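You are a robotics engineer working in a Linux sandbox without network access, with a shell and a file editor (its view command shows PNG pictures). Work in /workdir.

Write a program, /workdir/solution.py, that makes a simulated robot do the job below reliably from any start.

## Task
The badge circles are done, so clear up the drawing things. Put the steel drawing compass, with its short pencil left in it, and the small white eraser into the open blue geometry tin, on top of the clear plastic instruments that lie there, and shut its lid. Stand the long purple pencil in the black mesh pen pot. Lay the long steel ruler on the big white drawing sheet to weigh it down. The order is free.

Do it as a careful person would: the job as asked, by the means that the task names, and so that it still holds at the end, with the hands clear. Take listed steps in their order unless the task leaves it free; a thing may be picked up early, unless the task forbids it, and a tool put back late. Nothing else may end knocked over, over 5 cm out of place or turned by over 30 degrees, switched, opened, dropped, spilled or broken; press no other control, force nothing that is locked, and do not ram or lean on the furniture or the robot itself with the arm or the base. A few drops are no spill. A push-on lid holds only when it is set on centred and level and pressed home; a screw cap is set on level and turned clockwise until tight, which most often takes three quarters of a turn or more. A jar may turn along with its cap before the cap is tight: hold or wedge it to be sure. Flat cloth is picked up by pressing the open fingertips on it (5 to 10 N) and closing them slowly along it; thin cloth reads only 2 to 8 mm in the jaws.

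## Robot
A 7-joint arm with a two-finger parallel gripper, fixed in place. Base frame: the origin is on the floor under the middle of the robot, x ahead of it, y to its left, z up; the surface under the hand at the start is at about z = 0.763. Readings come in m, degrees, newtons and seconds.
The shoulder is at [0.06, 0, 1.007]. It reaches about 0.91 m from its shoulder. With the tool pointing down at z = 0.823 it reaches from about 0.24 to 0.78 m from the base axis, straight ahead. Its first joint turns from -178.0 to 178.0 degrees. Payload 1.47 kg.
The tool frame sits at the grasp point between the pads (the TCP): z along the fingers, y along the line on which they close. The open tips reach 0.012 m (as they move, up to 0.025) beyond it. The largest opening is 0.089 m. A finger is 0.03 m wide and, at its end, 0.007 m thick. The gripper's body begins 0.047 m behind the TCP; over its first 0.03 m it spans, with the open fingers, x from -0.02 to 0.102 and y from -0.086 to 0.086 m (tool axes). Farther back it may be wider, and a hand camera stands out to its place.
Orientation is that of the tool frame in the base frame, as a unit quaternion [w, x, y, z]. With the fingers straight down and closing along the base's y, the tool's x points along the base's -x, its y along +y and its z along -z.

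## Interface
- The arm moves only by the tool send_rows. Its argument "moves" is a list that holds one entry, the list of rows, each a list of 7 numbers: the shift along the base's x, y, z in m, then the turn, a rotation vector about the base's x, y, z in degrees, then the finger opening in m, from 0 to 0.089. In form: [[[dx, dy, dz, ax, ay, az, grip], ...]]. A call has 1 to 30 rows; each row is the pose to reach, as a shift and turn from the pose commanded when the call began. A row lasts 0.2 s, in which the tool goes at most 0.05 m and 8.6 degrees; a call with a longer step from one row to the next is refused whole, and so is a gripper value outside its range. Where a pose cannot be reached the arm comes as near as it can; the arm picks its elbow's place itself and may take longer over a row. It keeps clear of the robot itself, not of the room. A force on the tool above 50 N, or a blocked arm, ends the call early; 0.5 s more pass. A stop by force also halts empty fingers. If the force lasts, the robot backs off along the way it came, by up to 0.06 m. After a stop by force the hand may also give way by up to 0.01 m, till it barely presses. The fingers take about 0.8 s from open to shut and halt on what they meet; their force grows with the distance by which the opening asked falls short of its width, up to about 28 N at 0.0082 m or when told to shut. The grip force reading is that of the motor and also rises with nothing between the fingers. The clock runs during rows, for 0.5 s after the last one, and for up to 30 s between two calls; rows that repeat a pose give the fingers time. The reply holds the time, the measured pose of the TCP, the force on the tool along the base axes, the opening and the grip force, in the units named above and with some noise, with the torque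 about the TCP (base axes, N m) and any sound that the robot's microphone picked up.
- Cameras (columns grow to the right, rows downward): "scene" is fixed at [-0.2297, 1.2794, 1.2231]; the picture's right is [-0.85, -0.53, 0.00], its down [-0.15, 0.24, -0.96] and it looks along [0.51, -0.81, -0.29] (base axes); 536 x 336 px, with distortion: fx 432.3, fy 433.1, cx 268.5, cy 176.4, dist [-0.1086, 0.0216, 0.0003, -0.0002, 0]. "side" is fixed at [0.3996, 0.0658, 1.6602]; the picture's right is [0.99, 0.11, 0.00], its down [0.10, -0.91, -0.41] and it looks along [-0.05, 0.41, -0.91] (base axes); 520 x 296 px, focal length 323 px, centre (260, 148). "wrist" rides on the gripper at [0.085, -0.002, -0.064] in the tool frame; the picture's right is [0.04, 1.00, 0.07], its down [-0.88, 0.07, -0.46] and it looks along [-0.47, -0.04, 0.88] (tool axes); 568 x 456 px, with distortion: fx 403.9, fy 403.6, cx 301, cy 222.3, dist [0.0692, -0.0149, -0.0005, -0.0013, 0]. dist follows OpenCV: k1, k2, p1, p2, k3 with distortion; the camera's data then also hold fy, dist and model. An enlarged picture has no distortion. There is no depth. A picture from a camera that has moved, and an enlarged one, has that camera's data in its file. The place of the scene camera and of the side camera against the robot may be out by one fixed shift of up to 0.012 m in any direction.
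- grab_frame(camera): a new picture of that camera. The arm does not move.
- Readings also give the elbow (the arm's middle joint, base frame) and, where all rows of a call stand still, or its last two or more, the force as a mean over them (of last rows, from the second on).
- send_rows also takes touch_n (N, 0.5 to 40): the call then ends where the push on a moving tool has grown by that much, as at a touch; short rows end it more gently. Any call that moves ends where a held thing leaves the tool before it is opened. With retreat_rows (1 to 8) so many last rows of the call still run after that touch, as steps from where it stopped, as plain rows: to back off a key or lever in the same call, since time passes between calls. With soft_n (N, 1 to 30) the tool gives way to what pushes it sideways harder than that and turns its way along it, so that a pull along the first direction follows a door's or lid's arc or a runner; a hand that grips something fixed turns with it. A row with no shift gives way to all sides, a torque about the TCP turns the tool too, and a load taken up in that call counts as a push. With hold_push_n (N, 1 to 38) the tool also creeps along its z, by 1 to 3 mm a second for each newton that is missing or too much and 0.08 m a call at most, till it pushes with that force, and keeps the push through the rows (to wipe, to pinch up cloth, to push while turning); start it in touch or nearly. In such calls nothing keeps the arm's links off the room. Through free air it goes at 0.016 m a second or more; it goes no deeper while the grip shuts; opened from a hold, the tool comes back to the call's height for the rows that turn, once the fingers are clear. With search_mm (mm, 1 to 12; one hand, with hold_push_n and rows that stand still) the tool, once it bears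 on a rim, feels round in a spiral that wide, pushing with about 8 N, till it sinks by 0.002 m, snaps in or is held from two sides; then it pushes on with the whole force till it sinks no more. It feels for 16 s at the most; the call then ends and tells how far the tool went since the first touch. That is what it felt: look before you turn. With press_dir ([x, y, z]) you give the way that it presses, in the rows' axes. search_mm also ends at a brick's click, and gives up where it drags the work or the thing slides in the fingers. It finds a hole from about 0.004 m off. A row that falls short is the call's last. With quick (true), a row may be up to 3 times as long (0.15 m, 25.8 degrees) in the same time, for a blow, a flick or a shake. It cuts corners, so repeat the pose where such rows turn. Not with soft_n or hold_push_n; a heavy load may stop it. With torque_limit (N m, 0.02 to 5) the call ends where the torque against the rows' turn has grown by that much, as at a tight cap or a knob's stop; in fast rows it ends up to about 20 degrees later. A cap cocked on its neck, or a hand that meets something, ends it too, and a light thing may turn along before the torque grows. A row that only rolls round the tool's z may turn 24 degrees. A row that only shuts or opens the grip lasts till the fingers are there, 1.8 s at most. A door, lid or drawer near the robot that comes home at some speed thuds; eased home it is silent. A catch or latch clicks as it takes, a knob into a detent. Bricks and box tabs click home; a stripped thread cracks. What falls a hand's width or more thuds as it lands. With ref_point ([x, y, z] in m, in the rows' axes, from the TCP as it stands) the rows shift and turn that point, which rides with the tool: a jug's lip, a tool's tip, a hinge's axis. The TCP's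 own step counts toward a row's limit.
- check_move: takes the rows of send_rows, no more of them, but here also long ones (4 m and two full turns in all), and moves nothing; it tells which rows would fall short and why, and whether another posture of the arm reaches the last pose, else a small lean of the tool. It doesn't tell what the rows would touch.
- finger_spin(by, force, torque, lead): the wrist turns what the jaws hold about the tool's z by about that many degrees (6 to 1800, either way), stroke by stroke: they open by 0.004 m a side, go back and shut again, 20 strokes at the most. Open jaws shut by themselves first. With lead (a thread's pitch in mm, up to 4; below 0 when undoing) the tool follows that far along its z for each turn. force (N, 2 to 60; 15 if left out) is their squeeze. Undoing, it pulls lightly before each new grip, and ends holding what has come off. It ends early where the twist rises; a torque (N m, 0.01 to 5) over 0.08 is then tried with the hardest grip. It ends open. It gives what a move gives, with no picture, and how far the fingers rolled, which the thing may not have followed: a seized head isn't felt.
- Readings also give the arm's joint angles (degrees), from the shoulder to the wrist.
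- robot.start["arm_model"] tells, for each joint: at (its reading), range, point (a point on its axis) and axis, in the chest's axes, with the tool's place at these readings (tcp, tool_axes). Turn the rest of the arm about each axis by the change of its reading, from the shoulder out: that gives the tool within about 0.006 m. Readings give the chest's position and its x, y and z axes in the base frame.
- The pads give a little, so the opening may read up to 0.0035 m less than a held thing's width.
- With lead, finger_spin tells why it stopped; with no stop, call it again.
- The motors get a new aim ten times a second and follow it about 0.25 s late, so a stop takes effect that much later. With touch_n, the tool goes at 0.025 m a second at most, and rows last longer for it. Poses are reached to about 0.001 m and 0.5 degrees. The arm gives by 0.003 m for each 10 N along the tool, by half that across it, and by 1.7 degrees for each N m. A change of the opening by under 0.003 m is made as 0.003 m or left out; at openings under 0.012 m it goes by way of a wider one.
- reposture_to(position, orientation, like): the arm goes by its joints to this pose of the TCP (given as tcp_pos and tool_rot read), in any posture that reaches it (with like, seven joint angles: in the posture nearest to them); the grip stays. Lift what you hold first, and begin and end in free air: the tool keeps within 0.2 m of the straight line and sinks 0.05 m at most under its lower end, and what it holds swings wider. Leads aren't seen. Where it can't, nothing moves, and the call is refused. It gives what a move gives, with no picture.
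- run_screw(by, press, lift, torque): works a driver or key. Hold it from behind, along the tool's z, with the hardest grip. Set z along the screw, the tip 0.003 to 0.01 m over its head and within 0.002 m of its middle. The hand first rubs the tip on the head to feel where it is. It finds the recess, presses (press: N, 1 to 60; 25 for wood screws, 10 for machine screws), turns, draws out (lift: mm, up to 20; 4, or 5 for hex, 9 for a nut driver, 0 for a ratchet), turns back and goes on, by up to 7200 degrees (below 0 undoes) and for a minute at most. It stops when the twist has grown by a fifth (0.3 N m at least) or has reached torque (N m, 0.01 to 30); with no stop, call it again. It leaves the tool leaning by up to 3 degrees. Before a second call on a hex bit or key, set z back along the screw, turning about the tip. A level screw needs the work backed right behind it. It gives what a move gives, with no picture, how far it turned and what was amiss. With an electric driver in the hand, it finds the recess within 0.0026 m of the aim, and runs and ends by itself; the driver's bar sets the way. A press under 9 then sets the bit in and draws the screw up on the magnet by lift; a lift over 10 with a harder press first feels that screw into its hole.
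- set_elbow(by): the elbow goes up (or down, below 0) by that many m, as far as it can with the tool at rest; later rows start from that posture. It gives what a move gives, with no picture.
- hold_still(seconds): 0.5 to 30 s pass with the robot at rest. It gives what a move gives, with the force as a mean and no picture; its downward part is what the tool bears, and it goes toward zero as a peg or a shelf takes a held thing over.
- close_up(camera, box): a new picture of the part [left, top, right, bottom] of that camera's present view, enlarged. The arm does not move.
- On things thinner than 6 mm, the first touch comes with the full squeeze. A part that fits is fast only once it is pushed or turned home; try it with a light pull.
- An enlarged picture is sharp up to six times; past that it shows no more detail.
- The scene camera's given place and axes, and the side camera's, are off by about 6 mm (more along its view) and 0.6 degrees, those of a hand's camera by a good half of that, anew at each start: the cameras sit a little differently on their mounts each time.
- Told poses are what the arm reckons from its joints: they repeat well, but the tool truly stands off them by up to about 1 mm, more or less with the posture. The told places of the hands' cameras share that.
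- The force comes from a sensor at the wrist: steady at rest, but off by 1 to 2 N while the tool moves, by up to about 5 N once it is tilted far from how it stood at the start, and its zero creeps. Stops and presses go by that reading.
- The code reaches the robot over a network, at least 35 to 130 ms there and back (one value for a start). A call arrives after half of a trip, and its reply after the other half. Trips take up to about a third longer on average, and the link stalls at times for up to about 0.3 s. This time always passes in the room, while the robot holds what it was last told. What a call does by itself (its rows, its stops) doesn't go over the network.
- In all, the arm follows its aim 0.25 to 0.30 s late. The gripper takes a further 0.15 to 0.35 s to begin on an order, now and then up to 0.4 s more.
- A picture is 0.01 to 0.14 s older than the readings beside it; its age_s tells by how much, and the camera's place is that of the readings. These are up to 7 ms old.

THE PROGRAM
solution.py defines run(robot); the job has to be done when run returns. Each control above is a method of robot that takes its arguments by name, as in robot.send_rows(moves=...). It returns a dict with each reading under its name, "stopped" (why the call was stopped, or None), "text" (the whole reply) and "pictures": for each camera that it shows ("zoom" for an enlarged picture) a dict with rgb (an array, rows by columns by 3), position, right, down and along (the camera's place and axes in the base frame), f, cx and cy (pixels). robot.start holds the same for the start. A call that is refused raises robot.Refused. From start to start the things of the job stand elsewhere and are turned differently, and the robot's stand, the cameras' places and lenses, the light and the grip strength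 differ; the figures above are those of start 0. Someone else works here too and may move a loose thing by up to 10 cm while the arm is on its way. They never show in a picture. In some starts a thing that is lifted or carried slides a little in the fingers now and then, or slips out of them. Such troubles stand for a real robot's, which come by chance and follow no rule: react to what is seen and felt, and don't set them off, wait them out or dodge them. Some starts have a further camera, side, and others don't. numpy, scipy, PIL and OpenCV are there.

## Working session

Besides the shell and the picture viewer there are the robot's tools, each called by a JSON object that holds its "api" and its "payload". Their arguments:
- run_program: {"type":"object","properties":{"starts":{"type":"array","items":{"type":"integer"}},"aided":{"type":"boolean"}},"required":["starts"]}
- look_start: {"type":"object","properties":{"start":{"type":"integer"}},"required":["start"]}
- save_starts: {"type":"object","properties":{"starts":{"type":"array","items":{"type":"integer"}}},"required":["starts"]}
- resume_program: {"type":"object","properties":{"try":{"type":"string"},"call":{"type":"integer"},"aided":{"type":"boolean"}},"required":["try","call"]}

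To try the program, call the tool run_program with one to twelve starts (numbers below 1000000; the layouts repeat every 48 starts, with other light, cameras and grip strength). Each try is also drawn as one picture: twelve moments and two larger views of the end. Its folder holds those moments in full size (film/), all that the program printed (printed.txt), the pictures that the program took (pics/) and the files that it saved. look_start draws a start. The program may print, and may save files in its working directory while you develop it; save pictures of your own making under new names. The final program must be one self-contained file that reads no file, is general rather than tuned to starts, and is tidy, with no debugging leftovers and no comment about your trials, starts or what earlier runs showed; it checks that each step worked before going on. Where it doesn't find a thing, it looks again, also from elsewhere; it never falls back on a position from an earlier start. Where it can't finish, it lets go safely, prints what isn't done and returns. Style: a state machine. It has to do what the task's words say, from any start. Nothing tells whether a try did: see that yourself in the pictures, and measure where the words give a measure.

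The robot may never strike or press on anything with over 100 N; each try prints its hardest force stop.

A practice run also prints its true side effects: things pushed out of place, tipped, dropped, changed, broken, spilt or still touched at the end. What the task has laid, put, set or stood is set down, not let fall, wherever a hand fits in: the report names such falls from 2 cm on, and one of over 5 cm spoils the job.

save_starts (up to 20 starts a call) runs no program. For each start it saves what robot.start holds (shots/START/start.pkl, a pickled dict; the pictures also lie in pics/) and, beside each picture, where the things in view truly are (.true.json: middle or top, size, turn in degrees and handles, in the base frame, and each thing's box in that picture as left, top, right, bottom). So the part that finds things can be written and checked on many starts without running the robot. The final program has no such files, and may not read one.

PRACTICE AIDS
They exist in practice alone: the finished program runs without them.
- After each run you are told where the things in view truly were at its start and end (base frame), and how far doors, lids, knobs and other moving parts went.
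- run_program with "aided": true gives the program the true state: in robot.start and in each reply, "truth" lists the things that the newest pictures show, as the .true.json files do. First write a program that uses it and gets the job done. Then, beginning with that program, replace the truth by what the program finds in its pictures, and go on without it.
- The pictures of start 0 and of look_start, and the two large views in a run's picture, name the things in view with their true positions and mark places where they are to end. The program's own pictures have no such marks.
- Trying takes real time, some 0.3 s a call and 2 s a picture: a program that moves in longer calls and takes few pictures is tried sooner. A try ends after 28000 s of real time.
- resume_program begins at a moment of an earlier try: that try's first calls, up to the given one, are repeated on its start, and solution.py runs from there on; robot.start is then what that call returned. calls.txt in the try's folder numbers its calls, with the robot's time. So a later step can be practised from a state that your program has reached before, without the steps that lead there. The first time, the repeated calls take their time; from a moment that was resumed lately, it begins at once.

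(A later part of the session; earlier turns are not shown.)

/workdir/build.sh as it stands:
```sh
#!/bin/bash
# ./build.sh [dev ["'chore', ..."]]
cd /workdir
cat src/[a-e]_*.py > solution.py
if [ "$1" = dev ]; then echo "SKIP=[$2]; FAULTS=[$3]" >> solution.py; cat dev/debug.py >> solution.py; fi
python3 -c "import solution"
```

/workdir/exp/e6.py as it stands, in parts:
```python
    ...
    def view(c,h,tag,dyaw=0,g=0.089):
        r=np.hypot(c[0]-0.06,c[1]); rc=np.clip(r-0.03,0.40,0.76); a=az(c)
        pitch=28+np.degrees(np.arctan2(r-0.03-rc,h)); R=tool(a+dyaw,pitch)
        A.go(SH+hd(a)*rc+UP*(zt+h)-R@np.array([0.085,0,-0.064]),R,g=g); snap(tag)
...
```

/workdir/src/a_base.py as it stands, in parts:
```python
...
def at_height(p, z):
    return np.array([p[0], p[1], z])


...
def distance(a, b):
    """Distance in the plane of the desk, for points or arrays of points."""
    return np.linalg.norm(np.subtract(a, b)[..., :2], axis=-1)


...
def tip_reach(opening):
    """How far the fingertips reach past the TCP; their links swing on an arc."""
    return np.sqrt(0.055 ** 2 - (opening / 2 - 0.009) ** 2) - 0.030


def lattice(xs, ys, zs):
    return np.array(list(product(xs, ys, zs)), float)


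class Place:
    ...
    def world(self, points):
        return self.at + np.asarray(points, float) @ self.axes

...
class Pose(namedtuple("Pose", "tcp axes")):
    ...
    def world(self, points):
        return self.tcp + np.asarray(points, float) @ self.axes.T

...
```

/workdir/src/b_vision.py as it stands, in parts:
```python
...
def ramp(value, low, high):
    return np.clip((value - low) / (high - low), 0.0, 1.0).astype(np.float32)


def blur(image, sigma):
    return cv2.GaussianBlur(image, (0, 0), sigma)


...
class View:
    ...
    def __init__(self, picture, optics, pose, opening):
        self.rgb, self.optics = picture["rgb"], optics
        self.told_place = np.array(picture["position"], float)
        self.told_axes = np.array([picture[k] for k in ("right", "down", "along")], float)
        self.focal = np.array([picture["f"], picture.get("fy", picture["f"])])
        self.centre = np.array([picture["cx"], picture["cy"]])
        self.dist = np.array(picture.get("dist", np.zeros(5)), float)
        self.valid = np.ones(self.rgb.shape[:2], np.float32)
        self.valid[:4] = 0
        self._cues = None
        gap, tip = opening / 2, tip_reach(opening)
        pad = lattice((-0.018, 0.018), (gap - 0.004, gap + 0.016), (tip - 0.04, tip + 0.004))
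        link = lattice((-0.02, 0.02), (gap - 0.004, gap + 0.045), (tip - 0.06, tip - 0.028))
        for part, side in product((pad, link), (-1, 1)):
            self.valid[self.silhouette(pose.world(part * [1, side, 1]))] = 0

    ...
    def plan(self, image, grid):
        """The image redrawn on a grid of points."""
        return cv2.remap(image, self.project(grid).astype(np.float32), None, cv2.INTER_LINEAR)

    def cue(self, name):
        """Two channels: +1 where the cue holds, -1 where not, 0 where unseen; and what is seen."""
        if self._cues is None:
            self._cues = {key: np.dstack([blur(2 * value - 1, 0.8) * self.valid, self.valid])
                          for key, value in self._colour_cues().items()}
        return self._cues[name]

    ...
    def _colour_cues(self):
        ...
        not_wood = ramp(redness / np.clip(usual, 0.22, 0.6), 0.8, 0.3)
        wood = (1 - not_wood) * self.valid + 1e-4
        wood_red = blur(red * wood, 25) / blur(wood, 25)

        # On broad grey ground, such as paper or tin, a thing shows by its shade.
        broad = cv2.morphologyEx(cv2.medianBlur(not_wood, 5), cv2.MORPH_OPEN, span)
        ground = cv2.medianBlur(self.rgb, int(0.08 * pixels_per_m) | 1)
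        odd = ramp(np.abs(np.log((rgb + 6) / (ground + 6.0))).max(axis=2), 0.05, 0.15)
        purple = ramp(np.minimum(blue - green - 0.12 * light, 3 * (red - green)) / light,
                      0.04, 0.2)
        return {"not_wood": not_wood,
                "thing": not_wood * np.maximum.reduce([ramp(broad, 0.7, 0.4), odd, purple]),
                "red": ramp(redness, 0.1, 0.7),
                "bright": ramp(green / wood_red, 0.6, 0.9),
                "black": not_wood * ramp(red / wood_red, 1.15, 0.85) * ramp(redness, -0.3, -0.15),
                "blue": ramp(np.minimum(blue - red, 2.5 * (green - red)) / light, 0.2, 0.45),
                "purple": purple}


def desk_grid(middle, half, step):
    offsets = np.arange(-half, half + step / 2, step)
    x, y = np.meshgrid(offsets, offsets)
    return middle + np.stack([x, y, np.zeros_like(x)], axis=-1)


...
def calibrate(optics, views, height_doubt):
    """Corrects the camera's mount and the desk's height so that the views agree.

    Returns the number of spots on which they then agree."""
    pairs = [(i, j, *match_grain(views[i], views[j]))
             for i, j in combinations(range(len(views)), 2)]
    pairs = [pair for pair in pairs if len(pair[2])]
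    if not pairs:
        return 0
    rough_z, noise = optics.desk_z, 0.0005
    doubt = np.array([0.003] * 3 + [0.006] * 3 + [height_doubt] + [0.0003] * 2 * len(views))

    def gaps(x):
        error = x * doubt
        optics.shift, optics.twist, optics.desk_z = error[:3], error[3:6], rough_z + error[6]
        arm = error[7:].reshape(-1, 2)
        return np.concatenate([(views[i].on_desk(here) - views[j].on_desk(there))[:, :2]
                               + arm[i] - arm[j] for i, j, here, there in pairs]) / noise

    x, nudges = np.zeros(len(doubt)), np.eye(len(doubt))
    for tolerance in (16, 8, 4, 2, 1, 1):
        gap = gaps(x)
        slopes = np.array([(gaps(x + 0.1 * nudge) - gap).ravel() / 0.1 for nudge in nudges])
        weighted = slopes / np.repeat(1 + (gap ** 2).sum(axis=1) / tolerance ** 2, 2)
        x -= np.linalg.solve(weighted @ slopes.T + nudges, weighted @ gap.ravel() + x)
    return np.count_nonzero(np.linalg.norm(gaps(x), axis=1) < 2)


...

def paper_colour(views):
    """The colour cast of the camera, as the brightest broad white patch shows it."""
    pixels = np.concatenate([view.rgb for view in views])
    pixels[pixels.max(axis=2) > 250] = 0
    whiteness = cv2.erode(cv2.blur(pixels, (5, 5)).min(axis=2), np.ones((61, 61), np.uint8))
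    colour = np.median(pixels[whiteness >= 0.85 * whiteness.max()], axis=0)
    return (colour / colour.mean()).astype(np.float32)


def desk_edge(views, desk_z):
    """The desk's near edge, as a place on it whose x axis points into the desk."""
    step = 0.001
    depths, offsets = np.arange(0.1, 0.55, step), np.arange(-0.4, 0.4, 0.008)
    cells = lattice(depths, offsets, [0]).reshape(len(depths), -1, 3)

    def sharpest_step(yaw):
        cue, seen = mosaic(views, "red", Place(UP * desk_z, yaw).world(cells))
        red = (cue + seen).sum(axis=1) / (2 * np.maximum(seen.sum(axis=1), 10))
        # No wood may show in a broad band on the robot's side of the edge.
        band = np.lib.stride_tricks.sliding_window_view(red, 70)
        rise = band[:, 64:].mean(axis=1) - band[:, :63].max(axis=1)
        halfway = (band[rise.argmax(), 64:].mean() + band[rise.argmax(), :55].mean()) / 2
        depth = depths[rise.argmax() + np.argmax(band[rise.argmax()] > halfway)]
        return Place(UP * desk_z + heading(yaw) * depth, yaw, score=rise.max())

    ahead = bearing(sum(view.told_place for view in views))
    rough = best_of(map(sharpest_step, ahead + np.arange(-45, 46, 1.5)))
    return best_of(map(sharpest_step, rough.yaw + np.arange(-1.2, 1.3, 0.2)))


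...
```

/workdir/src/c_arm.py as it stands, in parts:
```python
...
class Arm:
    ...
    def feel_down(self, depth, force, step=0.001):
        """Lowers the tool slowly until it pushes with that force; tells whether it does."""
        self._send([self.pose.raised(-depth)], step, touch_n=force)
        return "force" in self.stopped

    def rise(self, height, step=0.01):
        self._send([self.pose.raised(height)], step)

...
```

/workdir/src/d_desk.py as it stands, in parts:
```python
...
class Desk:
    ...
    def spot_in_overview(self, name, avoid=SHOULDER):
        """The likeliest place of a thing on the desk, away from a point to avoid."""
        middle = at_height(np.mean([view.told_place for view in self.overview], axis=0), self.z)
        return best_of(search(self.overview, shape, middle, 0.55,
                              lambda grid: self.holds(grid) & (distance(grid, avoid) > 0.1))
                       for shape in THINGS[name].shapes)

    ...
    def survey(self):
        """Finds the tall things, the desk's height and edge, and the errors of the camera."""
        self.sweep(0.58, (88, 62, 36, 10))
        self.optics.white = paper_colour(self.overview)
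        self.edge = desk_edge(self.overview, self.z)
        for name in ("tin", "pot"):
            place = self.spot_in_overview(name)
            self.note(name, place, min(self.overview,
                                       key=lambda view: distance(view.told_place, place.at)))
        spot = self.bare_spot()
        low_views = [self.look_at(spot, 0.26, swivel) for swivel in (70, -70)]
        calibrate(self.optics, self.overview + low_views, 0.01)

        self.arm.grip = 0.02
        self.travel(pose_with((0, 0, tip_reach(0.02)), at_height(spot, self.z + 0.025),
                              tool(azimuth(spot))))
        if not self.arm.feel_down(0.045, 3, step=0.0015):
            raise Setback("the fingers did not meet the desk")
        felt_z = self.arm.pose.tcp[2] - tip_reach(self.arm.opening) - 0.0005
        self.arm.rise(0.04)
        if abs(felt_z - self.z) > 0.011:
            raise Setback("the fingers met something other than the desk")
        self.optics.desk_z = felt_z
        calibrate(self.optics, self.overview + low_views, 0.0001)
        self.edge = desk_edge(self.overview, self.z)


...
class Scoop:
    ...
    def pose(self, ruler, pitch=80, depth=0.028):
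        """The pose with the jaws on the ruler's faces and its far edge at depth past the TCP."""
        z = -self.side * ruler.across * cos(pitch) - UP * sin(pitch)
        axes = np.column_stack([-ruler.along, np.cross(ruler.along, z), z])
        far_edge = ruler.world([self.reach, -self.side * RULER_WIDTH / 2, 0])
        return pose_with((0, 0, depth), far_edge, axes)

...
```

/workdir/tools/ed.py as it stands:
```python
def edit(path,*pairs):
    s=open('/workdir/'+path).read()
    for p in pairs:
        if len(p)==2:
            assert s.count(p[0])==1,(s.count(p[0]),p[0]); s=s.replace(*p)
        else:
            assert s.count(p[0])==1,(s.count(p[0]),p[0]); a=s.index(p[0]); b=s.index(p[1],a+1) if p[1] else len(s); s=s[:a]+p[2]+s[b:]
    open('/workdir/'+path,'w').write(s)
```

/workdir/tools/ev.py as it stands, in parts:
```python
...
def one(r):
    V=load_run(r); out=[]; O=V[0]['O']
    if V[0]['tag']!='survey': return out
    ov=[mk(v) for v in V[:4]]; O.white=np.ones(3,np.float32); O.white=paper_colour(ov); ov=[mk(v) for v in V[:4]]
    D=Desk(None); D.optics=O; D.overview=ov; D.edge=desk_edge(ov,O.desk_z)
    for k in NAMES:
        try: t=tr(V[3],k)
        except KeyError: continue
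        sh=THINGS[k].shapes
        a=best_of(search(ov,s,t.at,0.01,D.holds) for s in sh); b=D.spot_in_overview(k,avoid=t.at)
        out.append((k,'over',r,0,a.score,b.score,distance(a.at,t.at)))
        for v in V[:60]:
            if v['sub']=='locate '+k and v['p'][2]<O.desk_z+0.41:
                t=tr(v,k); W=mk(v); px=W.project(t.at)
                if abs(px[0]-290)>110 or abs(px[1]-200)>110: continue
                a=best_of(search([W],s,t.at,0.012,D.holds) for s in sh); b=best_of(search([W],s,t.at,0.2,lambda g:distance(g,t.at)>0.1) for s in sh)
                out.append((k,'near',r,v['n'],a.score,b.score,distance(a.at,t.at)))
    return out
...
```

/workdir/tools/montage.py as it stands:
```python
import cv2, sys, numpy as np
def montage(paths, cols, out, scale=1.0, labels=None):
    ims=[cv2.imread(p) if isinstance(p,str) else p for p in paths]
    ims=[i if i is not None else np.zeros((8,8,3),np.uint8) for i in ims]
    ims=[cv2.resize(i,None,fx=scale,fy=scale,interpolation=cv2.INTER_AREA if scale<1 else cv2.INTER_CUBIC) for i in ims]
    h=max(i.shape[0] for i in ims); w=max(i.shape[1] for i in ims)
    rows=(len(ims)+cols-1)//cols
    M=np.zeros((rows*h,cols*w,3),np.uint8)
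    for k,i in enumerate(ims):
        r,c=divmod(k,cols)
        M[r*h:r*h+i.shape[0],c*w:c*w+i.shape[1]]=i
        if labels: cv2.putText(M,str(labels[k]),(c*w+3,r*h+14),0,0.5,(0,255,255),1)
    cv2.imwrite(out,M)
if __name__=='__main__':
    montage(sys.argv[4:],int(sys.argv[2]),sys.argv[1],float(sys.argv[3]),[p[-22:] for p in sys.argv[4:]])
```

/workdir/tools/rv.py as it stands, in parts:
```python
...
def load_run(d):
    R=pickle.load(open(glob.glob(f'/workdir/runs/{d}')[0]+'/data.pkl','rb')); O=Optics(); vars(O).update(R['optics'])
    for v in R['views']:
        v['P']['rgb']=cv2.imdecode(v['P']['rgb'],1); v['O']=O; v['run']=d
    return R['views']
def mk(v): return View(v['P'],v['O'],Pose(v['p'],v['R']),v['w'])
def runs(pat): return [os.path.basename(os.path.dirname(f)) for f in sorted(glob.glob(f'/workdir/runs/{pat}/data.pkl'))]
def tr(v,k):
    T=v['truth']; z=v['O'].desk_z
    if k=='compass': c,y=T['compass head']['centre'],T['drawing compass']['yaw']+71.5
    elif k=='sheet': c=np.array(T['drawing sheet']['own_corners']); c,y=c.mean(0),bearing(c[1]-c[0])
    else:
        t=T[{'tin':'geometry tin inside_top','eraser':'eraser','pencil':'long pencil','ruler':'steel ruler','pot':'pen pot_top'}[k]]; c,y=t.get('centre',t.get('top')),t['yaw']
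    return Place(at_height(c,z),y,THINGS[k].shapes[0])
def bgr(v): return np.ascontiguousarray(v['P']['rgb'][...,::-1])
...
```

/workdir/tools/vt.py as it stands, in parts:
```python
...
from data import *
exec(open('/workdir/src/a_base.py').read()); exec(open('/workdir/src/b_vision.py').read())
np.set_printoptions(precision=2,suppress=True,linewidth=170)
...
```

```bash
cd /workdir && cat > tmp/e.py <<'E'
import sys; sys.path.insert(0,'tools')
from ed import edit
edit('src/b_vision.py',
('def paper_colour(views):','def desk_edge','''def paper_colour(views):
    """The camera's colour cast, from the least burnt part of the brightest broad patch."""
    pixels = np.concatenate([cv2.blur(view.rgb, (5, 5)) for view in views])
    whiteness = cv2.erode(pixels.min(axis=2), np.ones((61, 61), np.uint8))
    paper = pixels[whiteness >= 0.8 * whiteness.max()].astype(np.float32)
    colour = np.median(paper[np.argsort(paper.sum(axis=1))[:len(paper) // 5 + 1]], axis=0)
    return colour / colour.mean()


'''),
('''    """Corrects the camera's mount and the desk's height so that the views agree.

    Returns the number of spots on which they then agree."""''','''    """Corrects the camera's mount and the desk's height so that the views agree."""'''),
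("""    if not pairs:
        return 0
""","""    if not pairs:
        return
"""),
("""    doubt = np.array([0.003] * 3 + [0.006] * 3 + [height_doubt] + [0.0003] * 2 * len(views))""",
"""    doubt = np.array([0.003, 0.003, 0.005, 0.006, 0.006, 0.006, height_doubt]
                     + [0.0003] * 2 * len(views))"""),
("""    return np.count_nonzero(np.linalg.norm(gaps(x), axis=1) < 2)
""","""    gaps(x)
"""))
edit('src/d_desk.py',
("at_height(spot, self.z + 0.025)","at_height(spot, self.z + 0.03)"),
("feel_down(0.045, 3, step=0.0015)","feel_down(0.06, 3, step=0.0015)"),
("""        felt_z = self.arm""","""        calibrate(self.optics, self.overview + low_views, 0.0001)""",
"""        self.optics.desk_z = self.arm.pose.tcp[2] - tip_reach(self.arm.opening) - 0.0005
        self.arm.rise(0.04)
"""))
E
python3 tmp/e.py; cat > tmp/a.py <<'E'
import sys; sys.path.insert(0,'tools')
from rv import *
rs={r.split('_')[1]:r for p in '015* 016* 017* 018* 020* 022* 023*'.split() for r in runs(p)}
for r in rs.values():
    V=load_run(r)
    if V[0]['tag']!='survey': continue
    ov=[mk(v) for v in V[:4]]
    w=paper_colour(ov)
    # fingers' colour and the pencil's colour
    fin=np.concatenate([np.concatenate([v.rgb[340:400,110:135].reshape(-1,3),v.rgb[340:400,430:455].reshape(-1,3)]) for v in ov]); fin=np.median(fin,0)
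    try: t=tr(V[3],'pencil')
    except KeyError: continue
    pts=t.world(lattice(np.linspace(-.06,.06,40),[0],[0.004]))[None]
    c=[np.median(v.plan(v.rgb,pts)[0],0) for v in ov if v.plan(v.valid,pts).min()>0.9]; c=np.median(c,0) if c else np.ones(3)
    pix=np.concatenate([cv2.blur(view.rgb, (5, 5)) for view in ov]); wh=cv2.erode(pix.min(axis=2), np.ones((61, 61), np.uint8)); pp=pix[wh>=.8*wh.max()]
    n=c/w; l=n.mean()+6
    print(r[9:],w.round(2),np.percentile(pp.max(1),10),'fin',(fin/fin.mean()).round(2),'pencil',c.round(),'b-g %.2f r-g %.2f'%((n[2]-n[1])/l,(n[0]-n[1])/l))
E
python3 tmp/a.py
```

```text
0 [1.01 1.01 0.98] 207.0 fin [1.32 0.91 0.78] pencil [163. 131. 190.] b-g 0.38 r-g 0.18
2 [0.95 0.98 1.07] 186.0 fin [1.04 1.   0.96] pencil [119.  98. 158.] b-g 0.38 r-g 0.20
1 [1.   0.99 1.01] 174.0 fin [1.1 1.  0.9] pencil [110.  88. 131.] b-g 0.35 r-g 0.17
14 [0.97 0.98 1.05] 183.0 fin [1.21 0.93 0.86] pencil [133. 114. 170.] b-g 0.32 r-g 0.15
19 [0.96 1.01 1.04] 182.0 fin [1.06 1.02 0.92] pencil [126. 110. 160.] b-g 0.33 r-g 0.16
26 [0.98 1.02 1.  ] 159.0 fin [1.3 1.  0.7] pencil [100.  81. 118.] b-g 0.37 r-g 0.21
4 [0.92 1.03 1.04] 188.0 fin [0.99 1.04 0.97] pencil [127. 112. 168.] b-g 0.36 r-g 0.21
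6 [0.91 1.   1.1 ] 237.0 fin [0.98 1.01 1.01] pencil [138. 118. 202.] b-g 0.42 r-g 0.22
8 [0.97 1.02 1.02] 192.0 fin [1.05 1.02 0.94] pencil [143. 116. 175.] b-g 0.39 r-g 0.23
9 [1.   0.97 1.02] 193.0 fin [1.22 0.98 0.8 ] pencil [113.  86. 134.] b-g 0.37 r-g 0.21
10 [1.05 1.01 0.94] 209.0 fin [1.14 1.01 0.85] pencil [113.  84. 123.] b-g 0.41 r-g 0.21
11 [0.93 1.03 1.04] 225.0 fin [1.06 1.04 0.9 ] pencil [137. 122. 172.] b-g 0.31 r-g 0.20
12 [1.03 0.99 0.98] 158.0 fin [1.13 1.   0.87] pencil [114.  92. 130.] b-g 0.33 r-g 0.15
13 [0.99 0.97 1.05] 239.0 fin [1.05 0.96 0.98] pencil [154. 128. 192.] b-g 0.31 r-g 0.14
15 [0.99 1.02 0.99] 194.0 fin [1.08 1.02 0.91] pencil [132. 106. 158.] b-g 0.40 r-g 0.21
17 [0.92 1.03 1.05] 225.0 fin [0.98 1.04 0.98] pencil [137. 122. 181.] b-g 0.36 r-g 0.21
3 [0.95 1.01 1.05] 165.0 fin [1.31 0.91 0.78] pencil [117. 101. 153.] b-g 0.36 r-g 0.18
5 [0.9  1.02 1.08] 192.0 fin [1.02 1.01 0.97] pencil [130. 115. 185.] b-g 0.40 r-g 0.21
7 [0.94 1.   1.06] 224.0 fin [1.15 0.95 0.9 ] pencil [132. 112. 176.] b-g 0.36 r-g 0.19
16 [0.93 0.99 1.08] 155.0 fin [1.3  0.98 0.72] pencil [ 99.  84. 136.] b-g 0.37 r-g 0.19
18 [0.91 1.03 1.06] 230.0 fin [0.97 1.02 1.01] pencil [117. 108. 162.] b-g 0.36 r-g 0.17
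20 [1.05 1.01 0.95] 248.0 fin [1.31 0.93 0.76] pencil [103.  81. 118.] b-g 0.42 r-g 0.17
21 [0.99 1.03 0.98] 224.0 fin [1.04 1.04 0.92] pencil [126. 108. 144.] b-g 0.32 r-g 0.18
22 [0.99 1.02 0.99] 171.0 fin [1.1  1.04 0.87] pencil [116.  92. 134.] b-g 0.37 r-g 0.22
23 [0.95 0.99 1.06] 215.0 fin [1.17 0.93 0.9 ] pencil [128. 110. 158.] b-g 0.28 r-g 0.18
24 [0.94 0.99 1.07] 197.0 fin [1.21 0.9  0.9 ] pencil [134. 116. 172.] b-g 0.30 r-g 0.17
25 [1.02 0.98 1.01] 150.0 fin [1.46 0.85 0.69] pencil [124.  89. 138.] b-g 0.37 r-g 0.26
27 [1.05 1.01 0.93] 218.0 fin [1.11 0.96 0.94] pencil [174. 157. 236.] b-g 0.50 r-g 0.05
28 [1.05 1.02 0.93] 220.0 fin [1.3  0.99 0.7 ] pencil [ 98.  72. 101.] b-g 0.39 r-g 0.23
29 [1.   1.01 1.  ] 178.0 fin [1.41 0.88 0.71] pencil [116.  94. 132.] b-g 0.33 r-g 0.19
30 [0.92 1.01 1.07] 207.0 fin [1.02 1.   0.98] pencil [ 94.  82. 128.] b-g 0.36 r-g 0.20
31 [0.96 1.02 1.02] 250.0 fin [1.06 1.05 0.89] pencil [138. 118. 173.] b-g 0.37 r-g 0.20
32 [1. 1. 1.] 254.0 fin [1.28 0.87 0.84] pencil [185. 135. 212.] b-g 0.42 r-g 0.27
33 [0.95 1.04 1.01] 195.0 fin [1.31 0.94 0.75] pencil [ 90.  82. 122.] b-g 0.40 r-g 0.16
34 [1.   0.96 1.04] 204.0 fin [1.21 0.95 0.85] pencil [132. 106. 155.] b-g 0.29 r-g 0.16
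35 [0.97 0.99 1.04] 164.0 fin [1.39 0.89 0.73] pencil [104.  86. 134.] b-g 0.36 r-g 0.18
48 [0.95 1.06 0.99] 229.0 fin [1.29 0.99 0.71] pencil [148. 130. 184.] b-g 0.39 r-g 0.19
49 [0.94 1.02 1.04] 163.0 fin [1.04 1.   0.96] pencil [107.  94. 145.] b-g 0.38 r-g 0.19
50 [0.92 1.   1.08] 217.0 fin [1.12 0.96 0.91] pencil [124. 106. 170.] b-g 0.36 r-g 0.20
51 [0.98 1.02 1.01] 166.0 fin [1.07 1.02 0.91] pencil [118. 101. 140.] b-g 0.32 r-g 0.18
52 [0.93 1.05 1.02] 186.0 fin [0.97 1.11 0.93] pencil [121. 107. 156.] b-g 0.38 r-g 0.21
53 [0.95 1.02 1.03] 247.0 fin [1.03 1.03 0.95] pencil [146. 128. 196.] b-g 0.40 r-g 0.18
54 [0.94 0.99 1.08] 206.0 fin [1.01 1.01 0.97] pencil [126. 106. 170.] b-g 0.37 r-g 0.20
55 [0.99 0.98 1.03] 220.0 fin [1.08 0.98 0.94] pencil [166. 134. 204.] b-g 0.35 r-g 0.18
56 [0.98 0.99 1.03] 194.0 fin [1.34 0.94 0.73] pencil [132. 110. 163.] b-g 0.34 r-g 0.17
57 [0.95 1.04 1.01] 205.0 fin [1.04 1.06 0.9 ] pencil [108.  88. 130.] b-g 0.38 r-g 0.25
58 [0.96 1.   1.04] 231.0 fin [1.05 1.04 0.91] pencil [150. 121. 180.] b-g 0.33 r-g 0.22
59 [0.97 1.01 1.03] 197.0 fin [1.21 0.94 0.85] pencil [134. 110. 164.] b-g 0.36 r-g 0.21
60 [0.93 1.   1.07] 229.0 fin [1.13 0.98 0.89] pencil [132. 112. 182.] b-g 0.40 r-g 0.21
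61 [1.01 1.01 0.98] 158.0 fin [1.18 0.98 0.84] pencil [132. 112. 152.] b-g 0.32 r-g 0.15
62 [0.96 1.02 1.02] 203.0 fin [1.43 0.93 0.64] pencil [108.  92. 136.] b-g 0.37 r-g 0.18
63 [0.96 0.99 1.04] 199.0 fin [1.04 1.02 0.94] pencil [128. 102. 156.] b-g 0.35 r-g 0.22
```

```bash
cd /workdir && ls -d runs/*_start27 runs/*_start32; python3 - <<'E'
import sys; sys.path.insert(0,'tools')
from rv import *
V=load_run('020_start27'); W=load_run('020_start32')
montage([bgr(V[1]),bgr(V[2]),bgr(W[1])],3,'tmp/m.png',0.8,None)
E
time NP=2 python3 tools/ev.py '015* 016* 017* 018* 020* 022* 023*' pencil
```

```text
runs/018_start27
runs/020_start32
pencil  over n52 med 0.70 low 0.45(23) 0.58(29) 0.60(34) false 0.82(0) 0.79(48) margin -0.00(48) err 10.1(23)
pencil  near n54 med 0.88 low 0.77(7:234) 0.78(53:221) 0.79(23:180) false 0.94(0:174) 0.93(48:271) margin -0.00(10:255) err 8.9(52:256)Traceback (most recent call last):
  File "<stdin>", line 3, in <module>
  File "/workdir/tools/rv.py", line 8, in load_run
    R=pickle.load(open(glob.glob(f'/workdir/runs/{d}')[0]+'/data.pkl','rb')); O=Optics(); vars(O).update(R['optics'])
                       ~~~~~~~~~~~~~~~~~~~~~~~~~~~~~~~^^^
IndexError: list index out of range

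real	1m6.084s
user	2m6.889s
sys	0m2.055s
```

View /workdir/tmp/m.png

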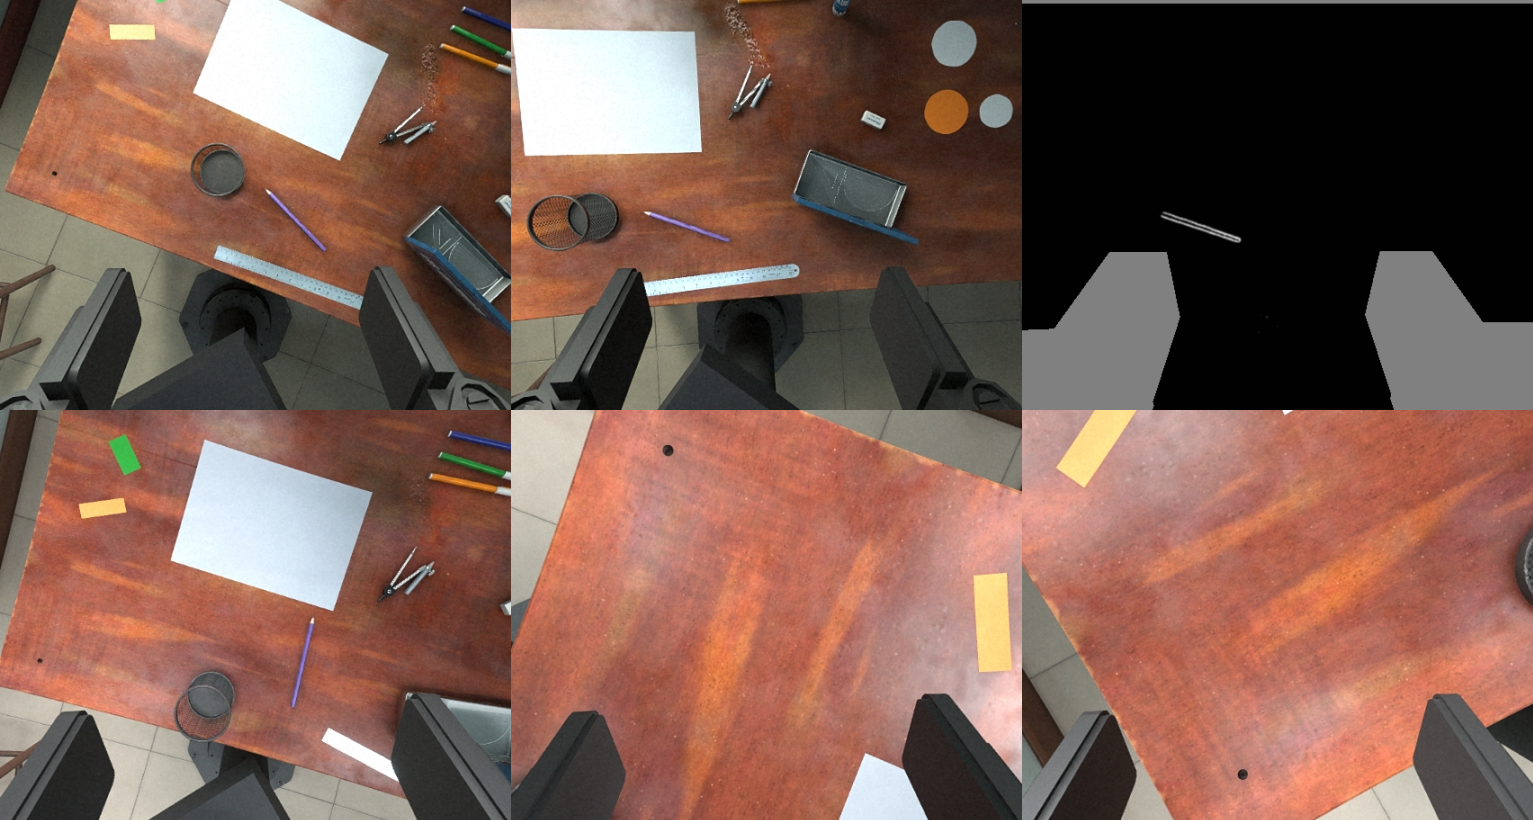

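```bash
cd /workdir && python3 - <<'E'
import sys; sys.path.insert(0,'tools')
from rv import *
from ed import edit
V=load_run('018_start27'); W=load_run('020_start32'); X=load_run('018_start23') if glob.glob('runs/018_start23') else load_run('*_start23')
montage([bgr(V[2]),bgr(W[1]),bgr(X[2])],3,'tmp/m.png',0.8,None)
edit('tools/ev.py',("out.append((k,'over',r,0,a.score,b.score,","out.append((k,'over',r,0,a.score,b.score*(distance(b.at,t.at)>0.08),"),("v['n'],a.score,b.score,","v['n'],a.score,b.score*(distance(b.at,t.at)>0.08),"))
edit('src/b_vision.py',("""        purple = ramp(np.minimum(blue - green - 0.12 * light, 3 * (red - green)) / light,
                      0.04, 0.2)
""","""        purple = np.minimum(ramp((blue - green) / light, 0.14, 0.28),
                            ramp((red - green) / light, -0.04, 0.02))
"""))
E
time NP=2 python3 tools/ev.py '015* 016* 017* 018* 020* 022* 023*' pencil
```

```text
pencil  over n52 med 0.76 low 0.57(23) 0.68(29) 0.70(34) false 0.36(58) 0.31(29) margin 0.36(29) err 9.8(23)
pencil  near n54 med 0.90 low 0.81(53:221) 0.82(7:234) 0.85(23:180) false 0.00(0:174) 0.00(1:204) margin 0.81(53:221) err 9.0(52:256)
real	1m3.300s
user	2m1.497s
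sys	0m1.991s
```

View /workdir/tmp/m.png

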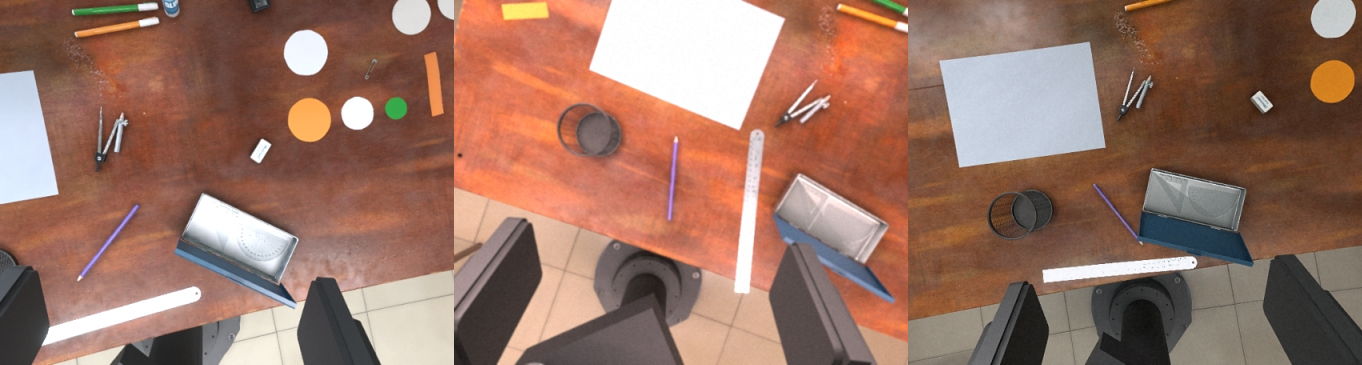

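```bash
cd /workdir && cat > tmp/e.py <<'E'
import sys; sys.path.insert(0,'tools')
from ed import edit
edit('src/b_vision.py',
('def paper_colour(views):','def desk_edge','''def paper_colour(views, sheet):
    """The camera's colour cast, as the least burnt part of the white sheet shows it."""
    grid = desk_grid(sheet.at, 0.075, 0.002)
    paper = np.concatenate([view.plan(view.rgb, grid)[view.plan(view.valid, grid) > 0.99]
                            for view in views])
    colour = np.percentile(paper, 25, axis=0) + 1 if len(paper) else np.ones(3)
    return (colour / colour.mean()).astype(np.float32)


'''),
("        self._cues = None\n","        self._cues = self._cues_white = None\n"),
("""        if self._cues is None:
""","""        if self._cues_white is not self.optics.white:
            self._cues_white = self.optics.white
"""))
edit('src/d_desk.py',
("""        self.optics.white = paper_colour(self.overview)
        self.edge = desk_edge(self.overview, self.z)
""","""        self.edge = desk_edge(self.overview, self.z)
        self.optics.white = paper_colour(self.overview, self.spot_in_overview("sheet"))
"""))
edit('tools/ev.py',("; O.white=paper_colour(ov); ov=[mk(v) for v in V[:4]]",""),("D.edge=desk_edge(ov,O.desk_z)\n","D.edge=desk_edge(ov,O.desk_z); sh=D.spot_in_overview('sheet'); O.white=paper_colour(ov,sh)\n    if distance(sh.at,tr(V[3],'sheet').at)>0.02 or abs(O.white-1).max()>0.09: print(r,'sheet off',distance(sh.at,tr(V[3],'sheet').at),O.white)\n"))
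E
python3 tmp/e.py; nproc; time NP=2 timeout 570 python3 tools/ev.py '015* 016* 017* 018* 020* 022* 023*' pencil,pot,eraser
```

```text
2
017_start5 sheet off 0.0009055368871087678 [0.905 1.019 1.076]
016_start6 sheet off 0.000508135521003564 [0.906 1.003 1.091]
pencil  over n52 med 0.76 low 0.57(23) 0.68(29) 0.69(34) false 0.35(58) 0.31(27) margin 0.39(29) err 9.7(23)
pencil  near n54 med 0.90 low 0.82(53:221) 0.82(7:234) 0.85(23:180) false 0.00(0:174) 0.00(1:204) margin 0.82(53:221) err 9.0(52:256)
pot     over n52 med 0.56 low 0.47(63) 0.47(48) 0.48(0) false 0.23(7) 0.21(20) margin 0.28(7) err 2.5(24)
pot     near n99 med 0.71 low 0.41(48:292) 0.49(9:178) 0.50(52:276) false 0.34(4:209) 0.31(21:257) margin 0.36(30:211) err 2.6(24:211)
eraser  over n52 med 0.78 low 0.65(10) 0.67(9) 0.68(33) false 0.65(48) 0.64(61) margin 0.07(33) err 3.0(28)
eraser  near n58 med 0.94 low 0.91(17:65) 0.91(10:69) 0.91(10:83) false 0.58(24:58) 0.57(49:123) margin 0.33(24:58) err 2.2(28:67)
real	2m55.075s
user	5m34.439s
sys	0m8.386s
```

```bash
cd /workdir && ./build.sh dev
```

```text
(no output)
```

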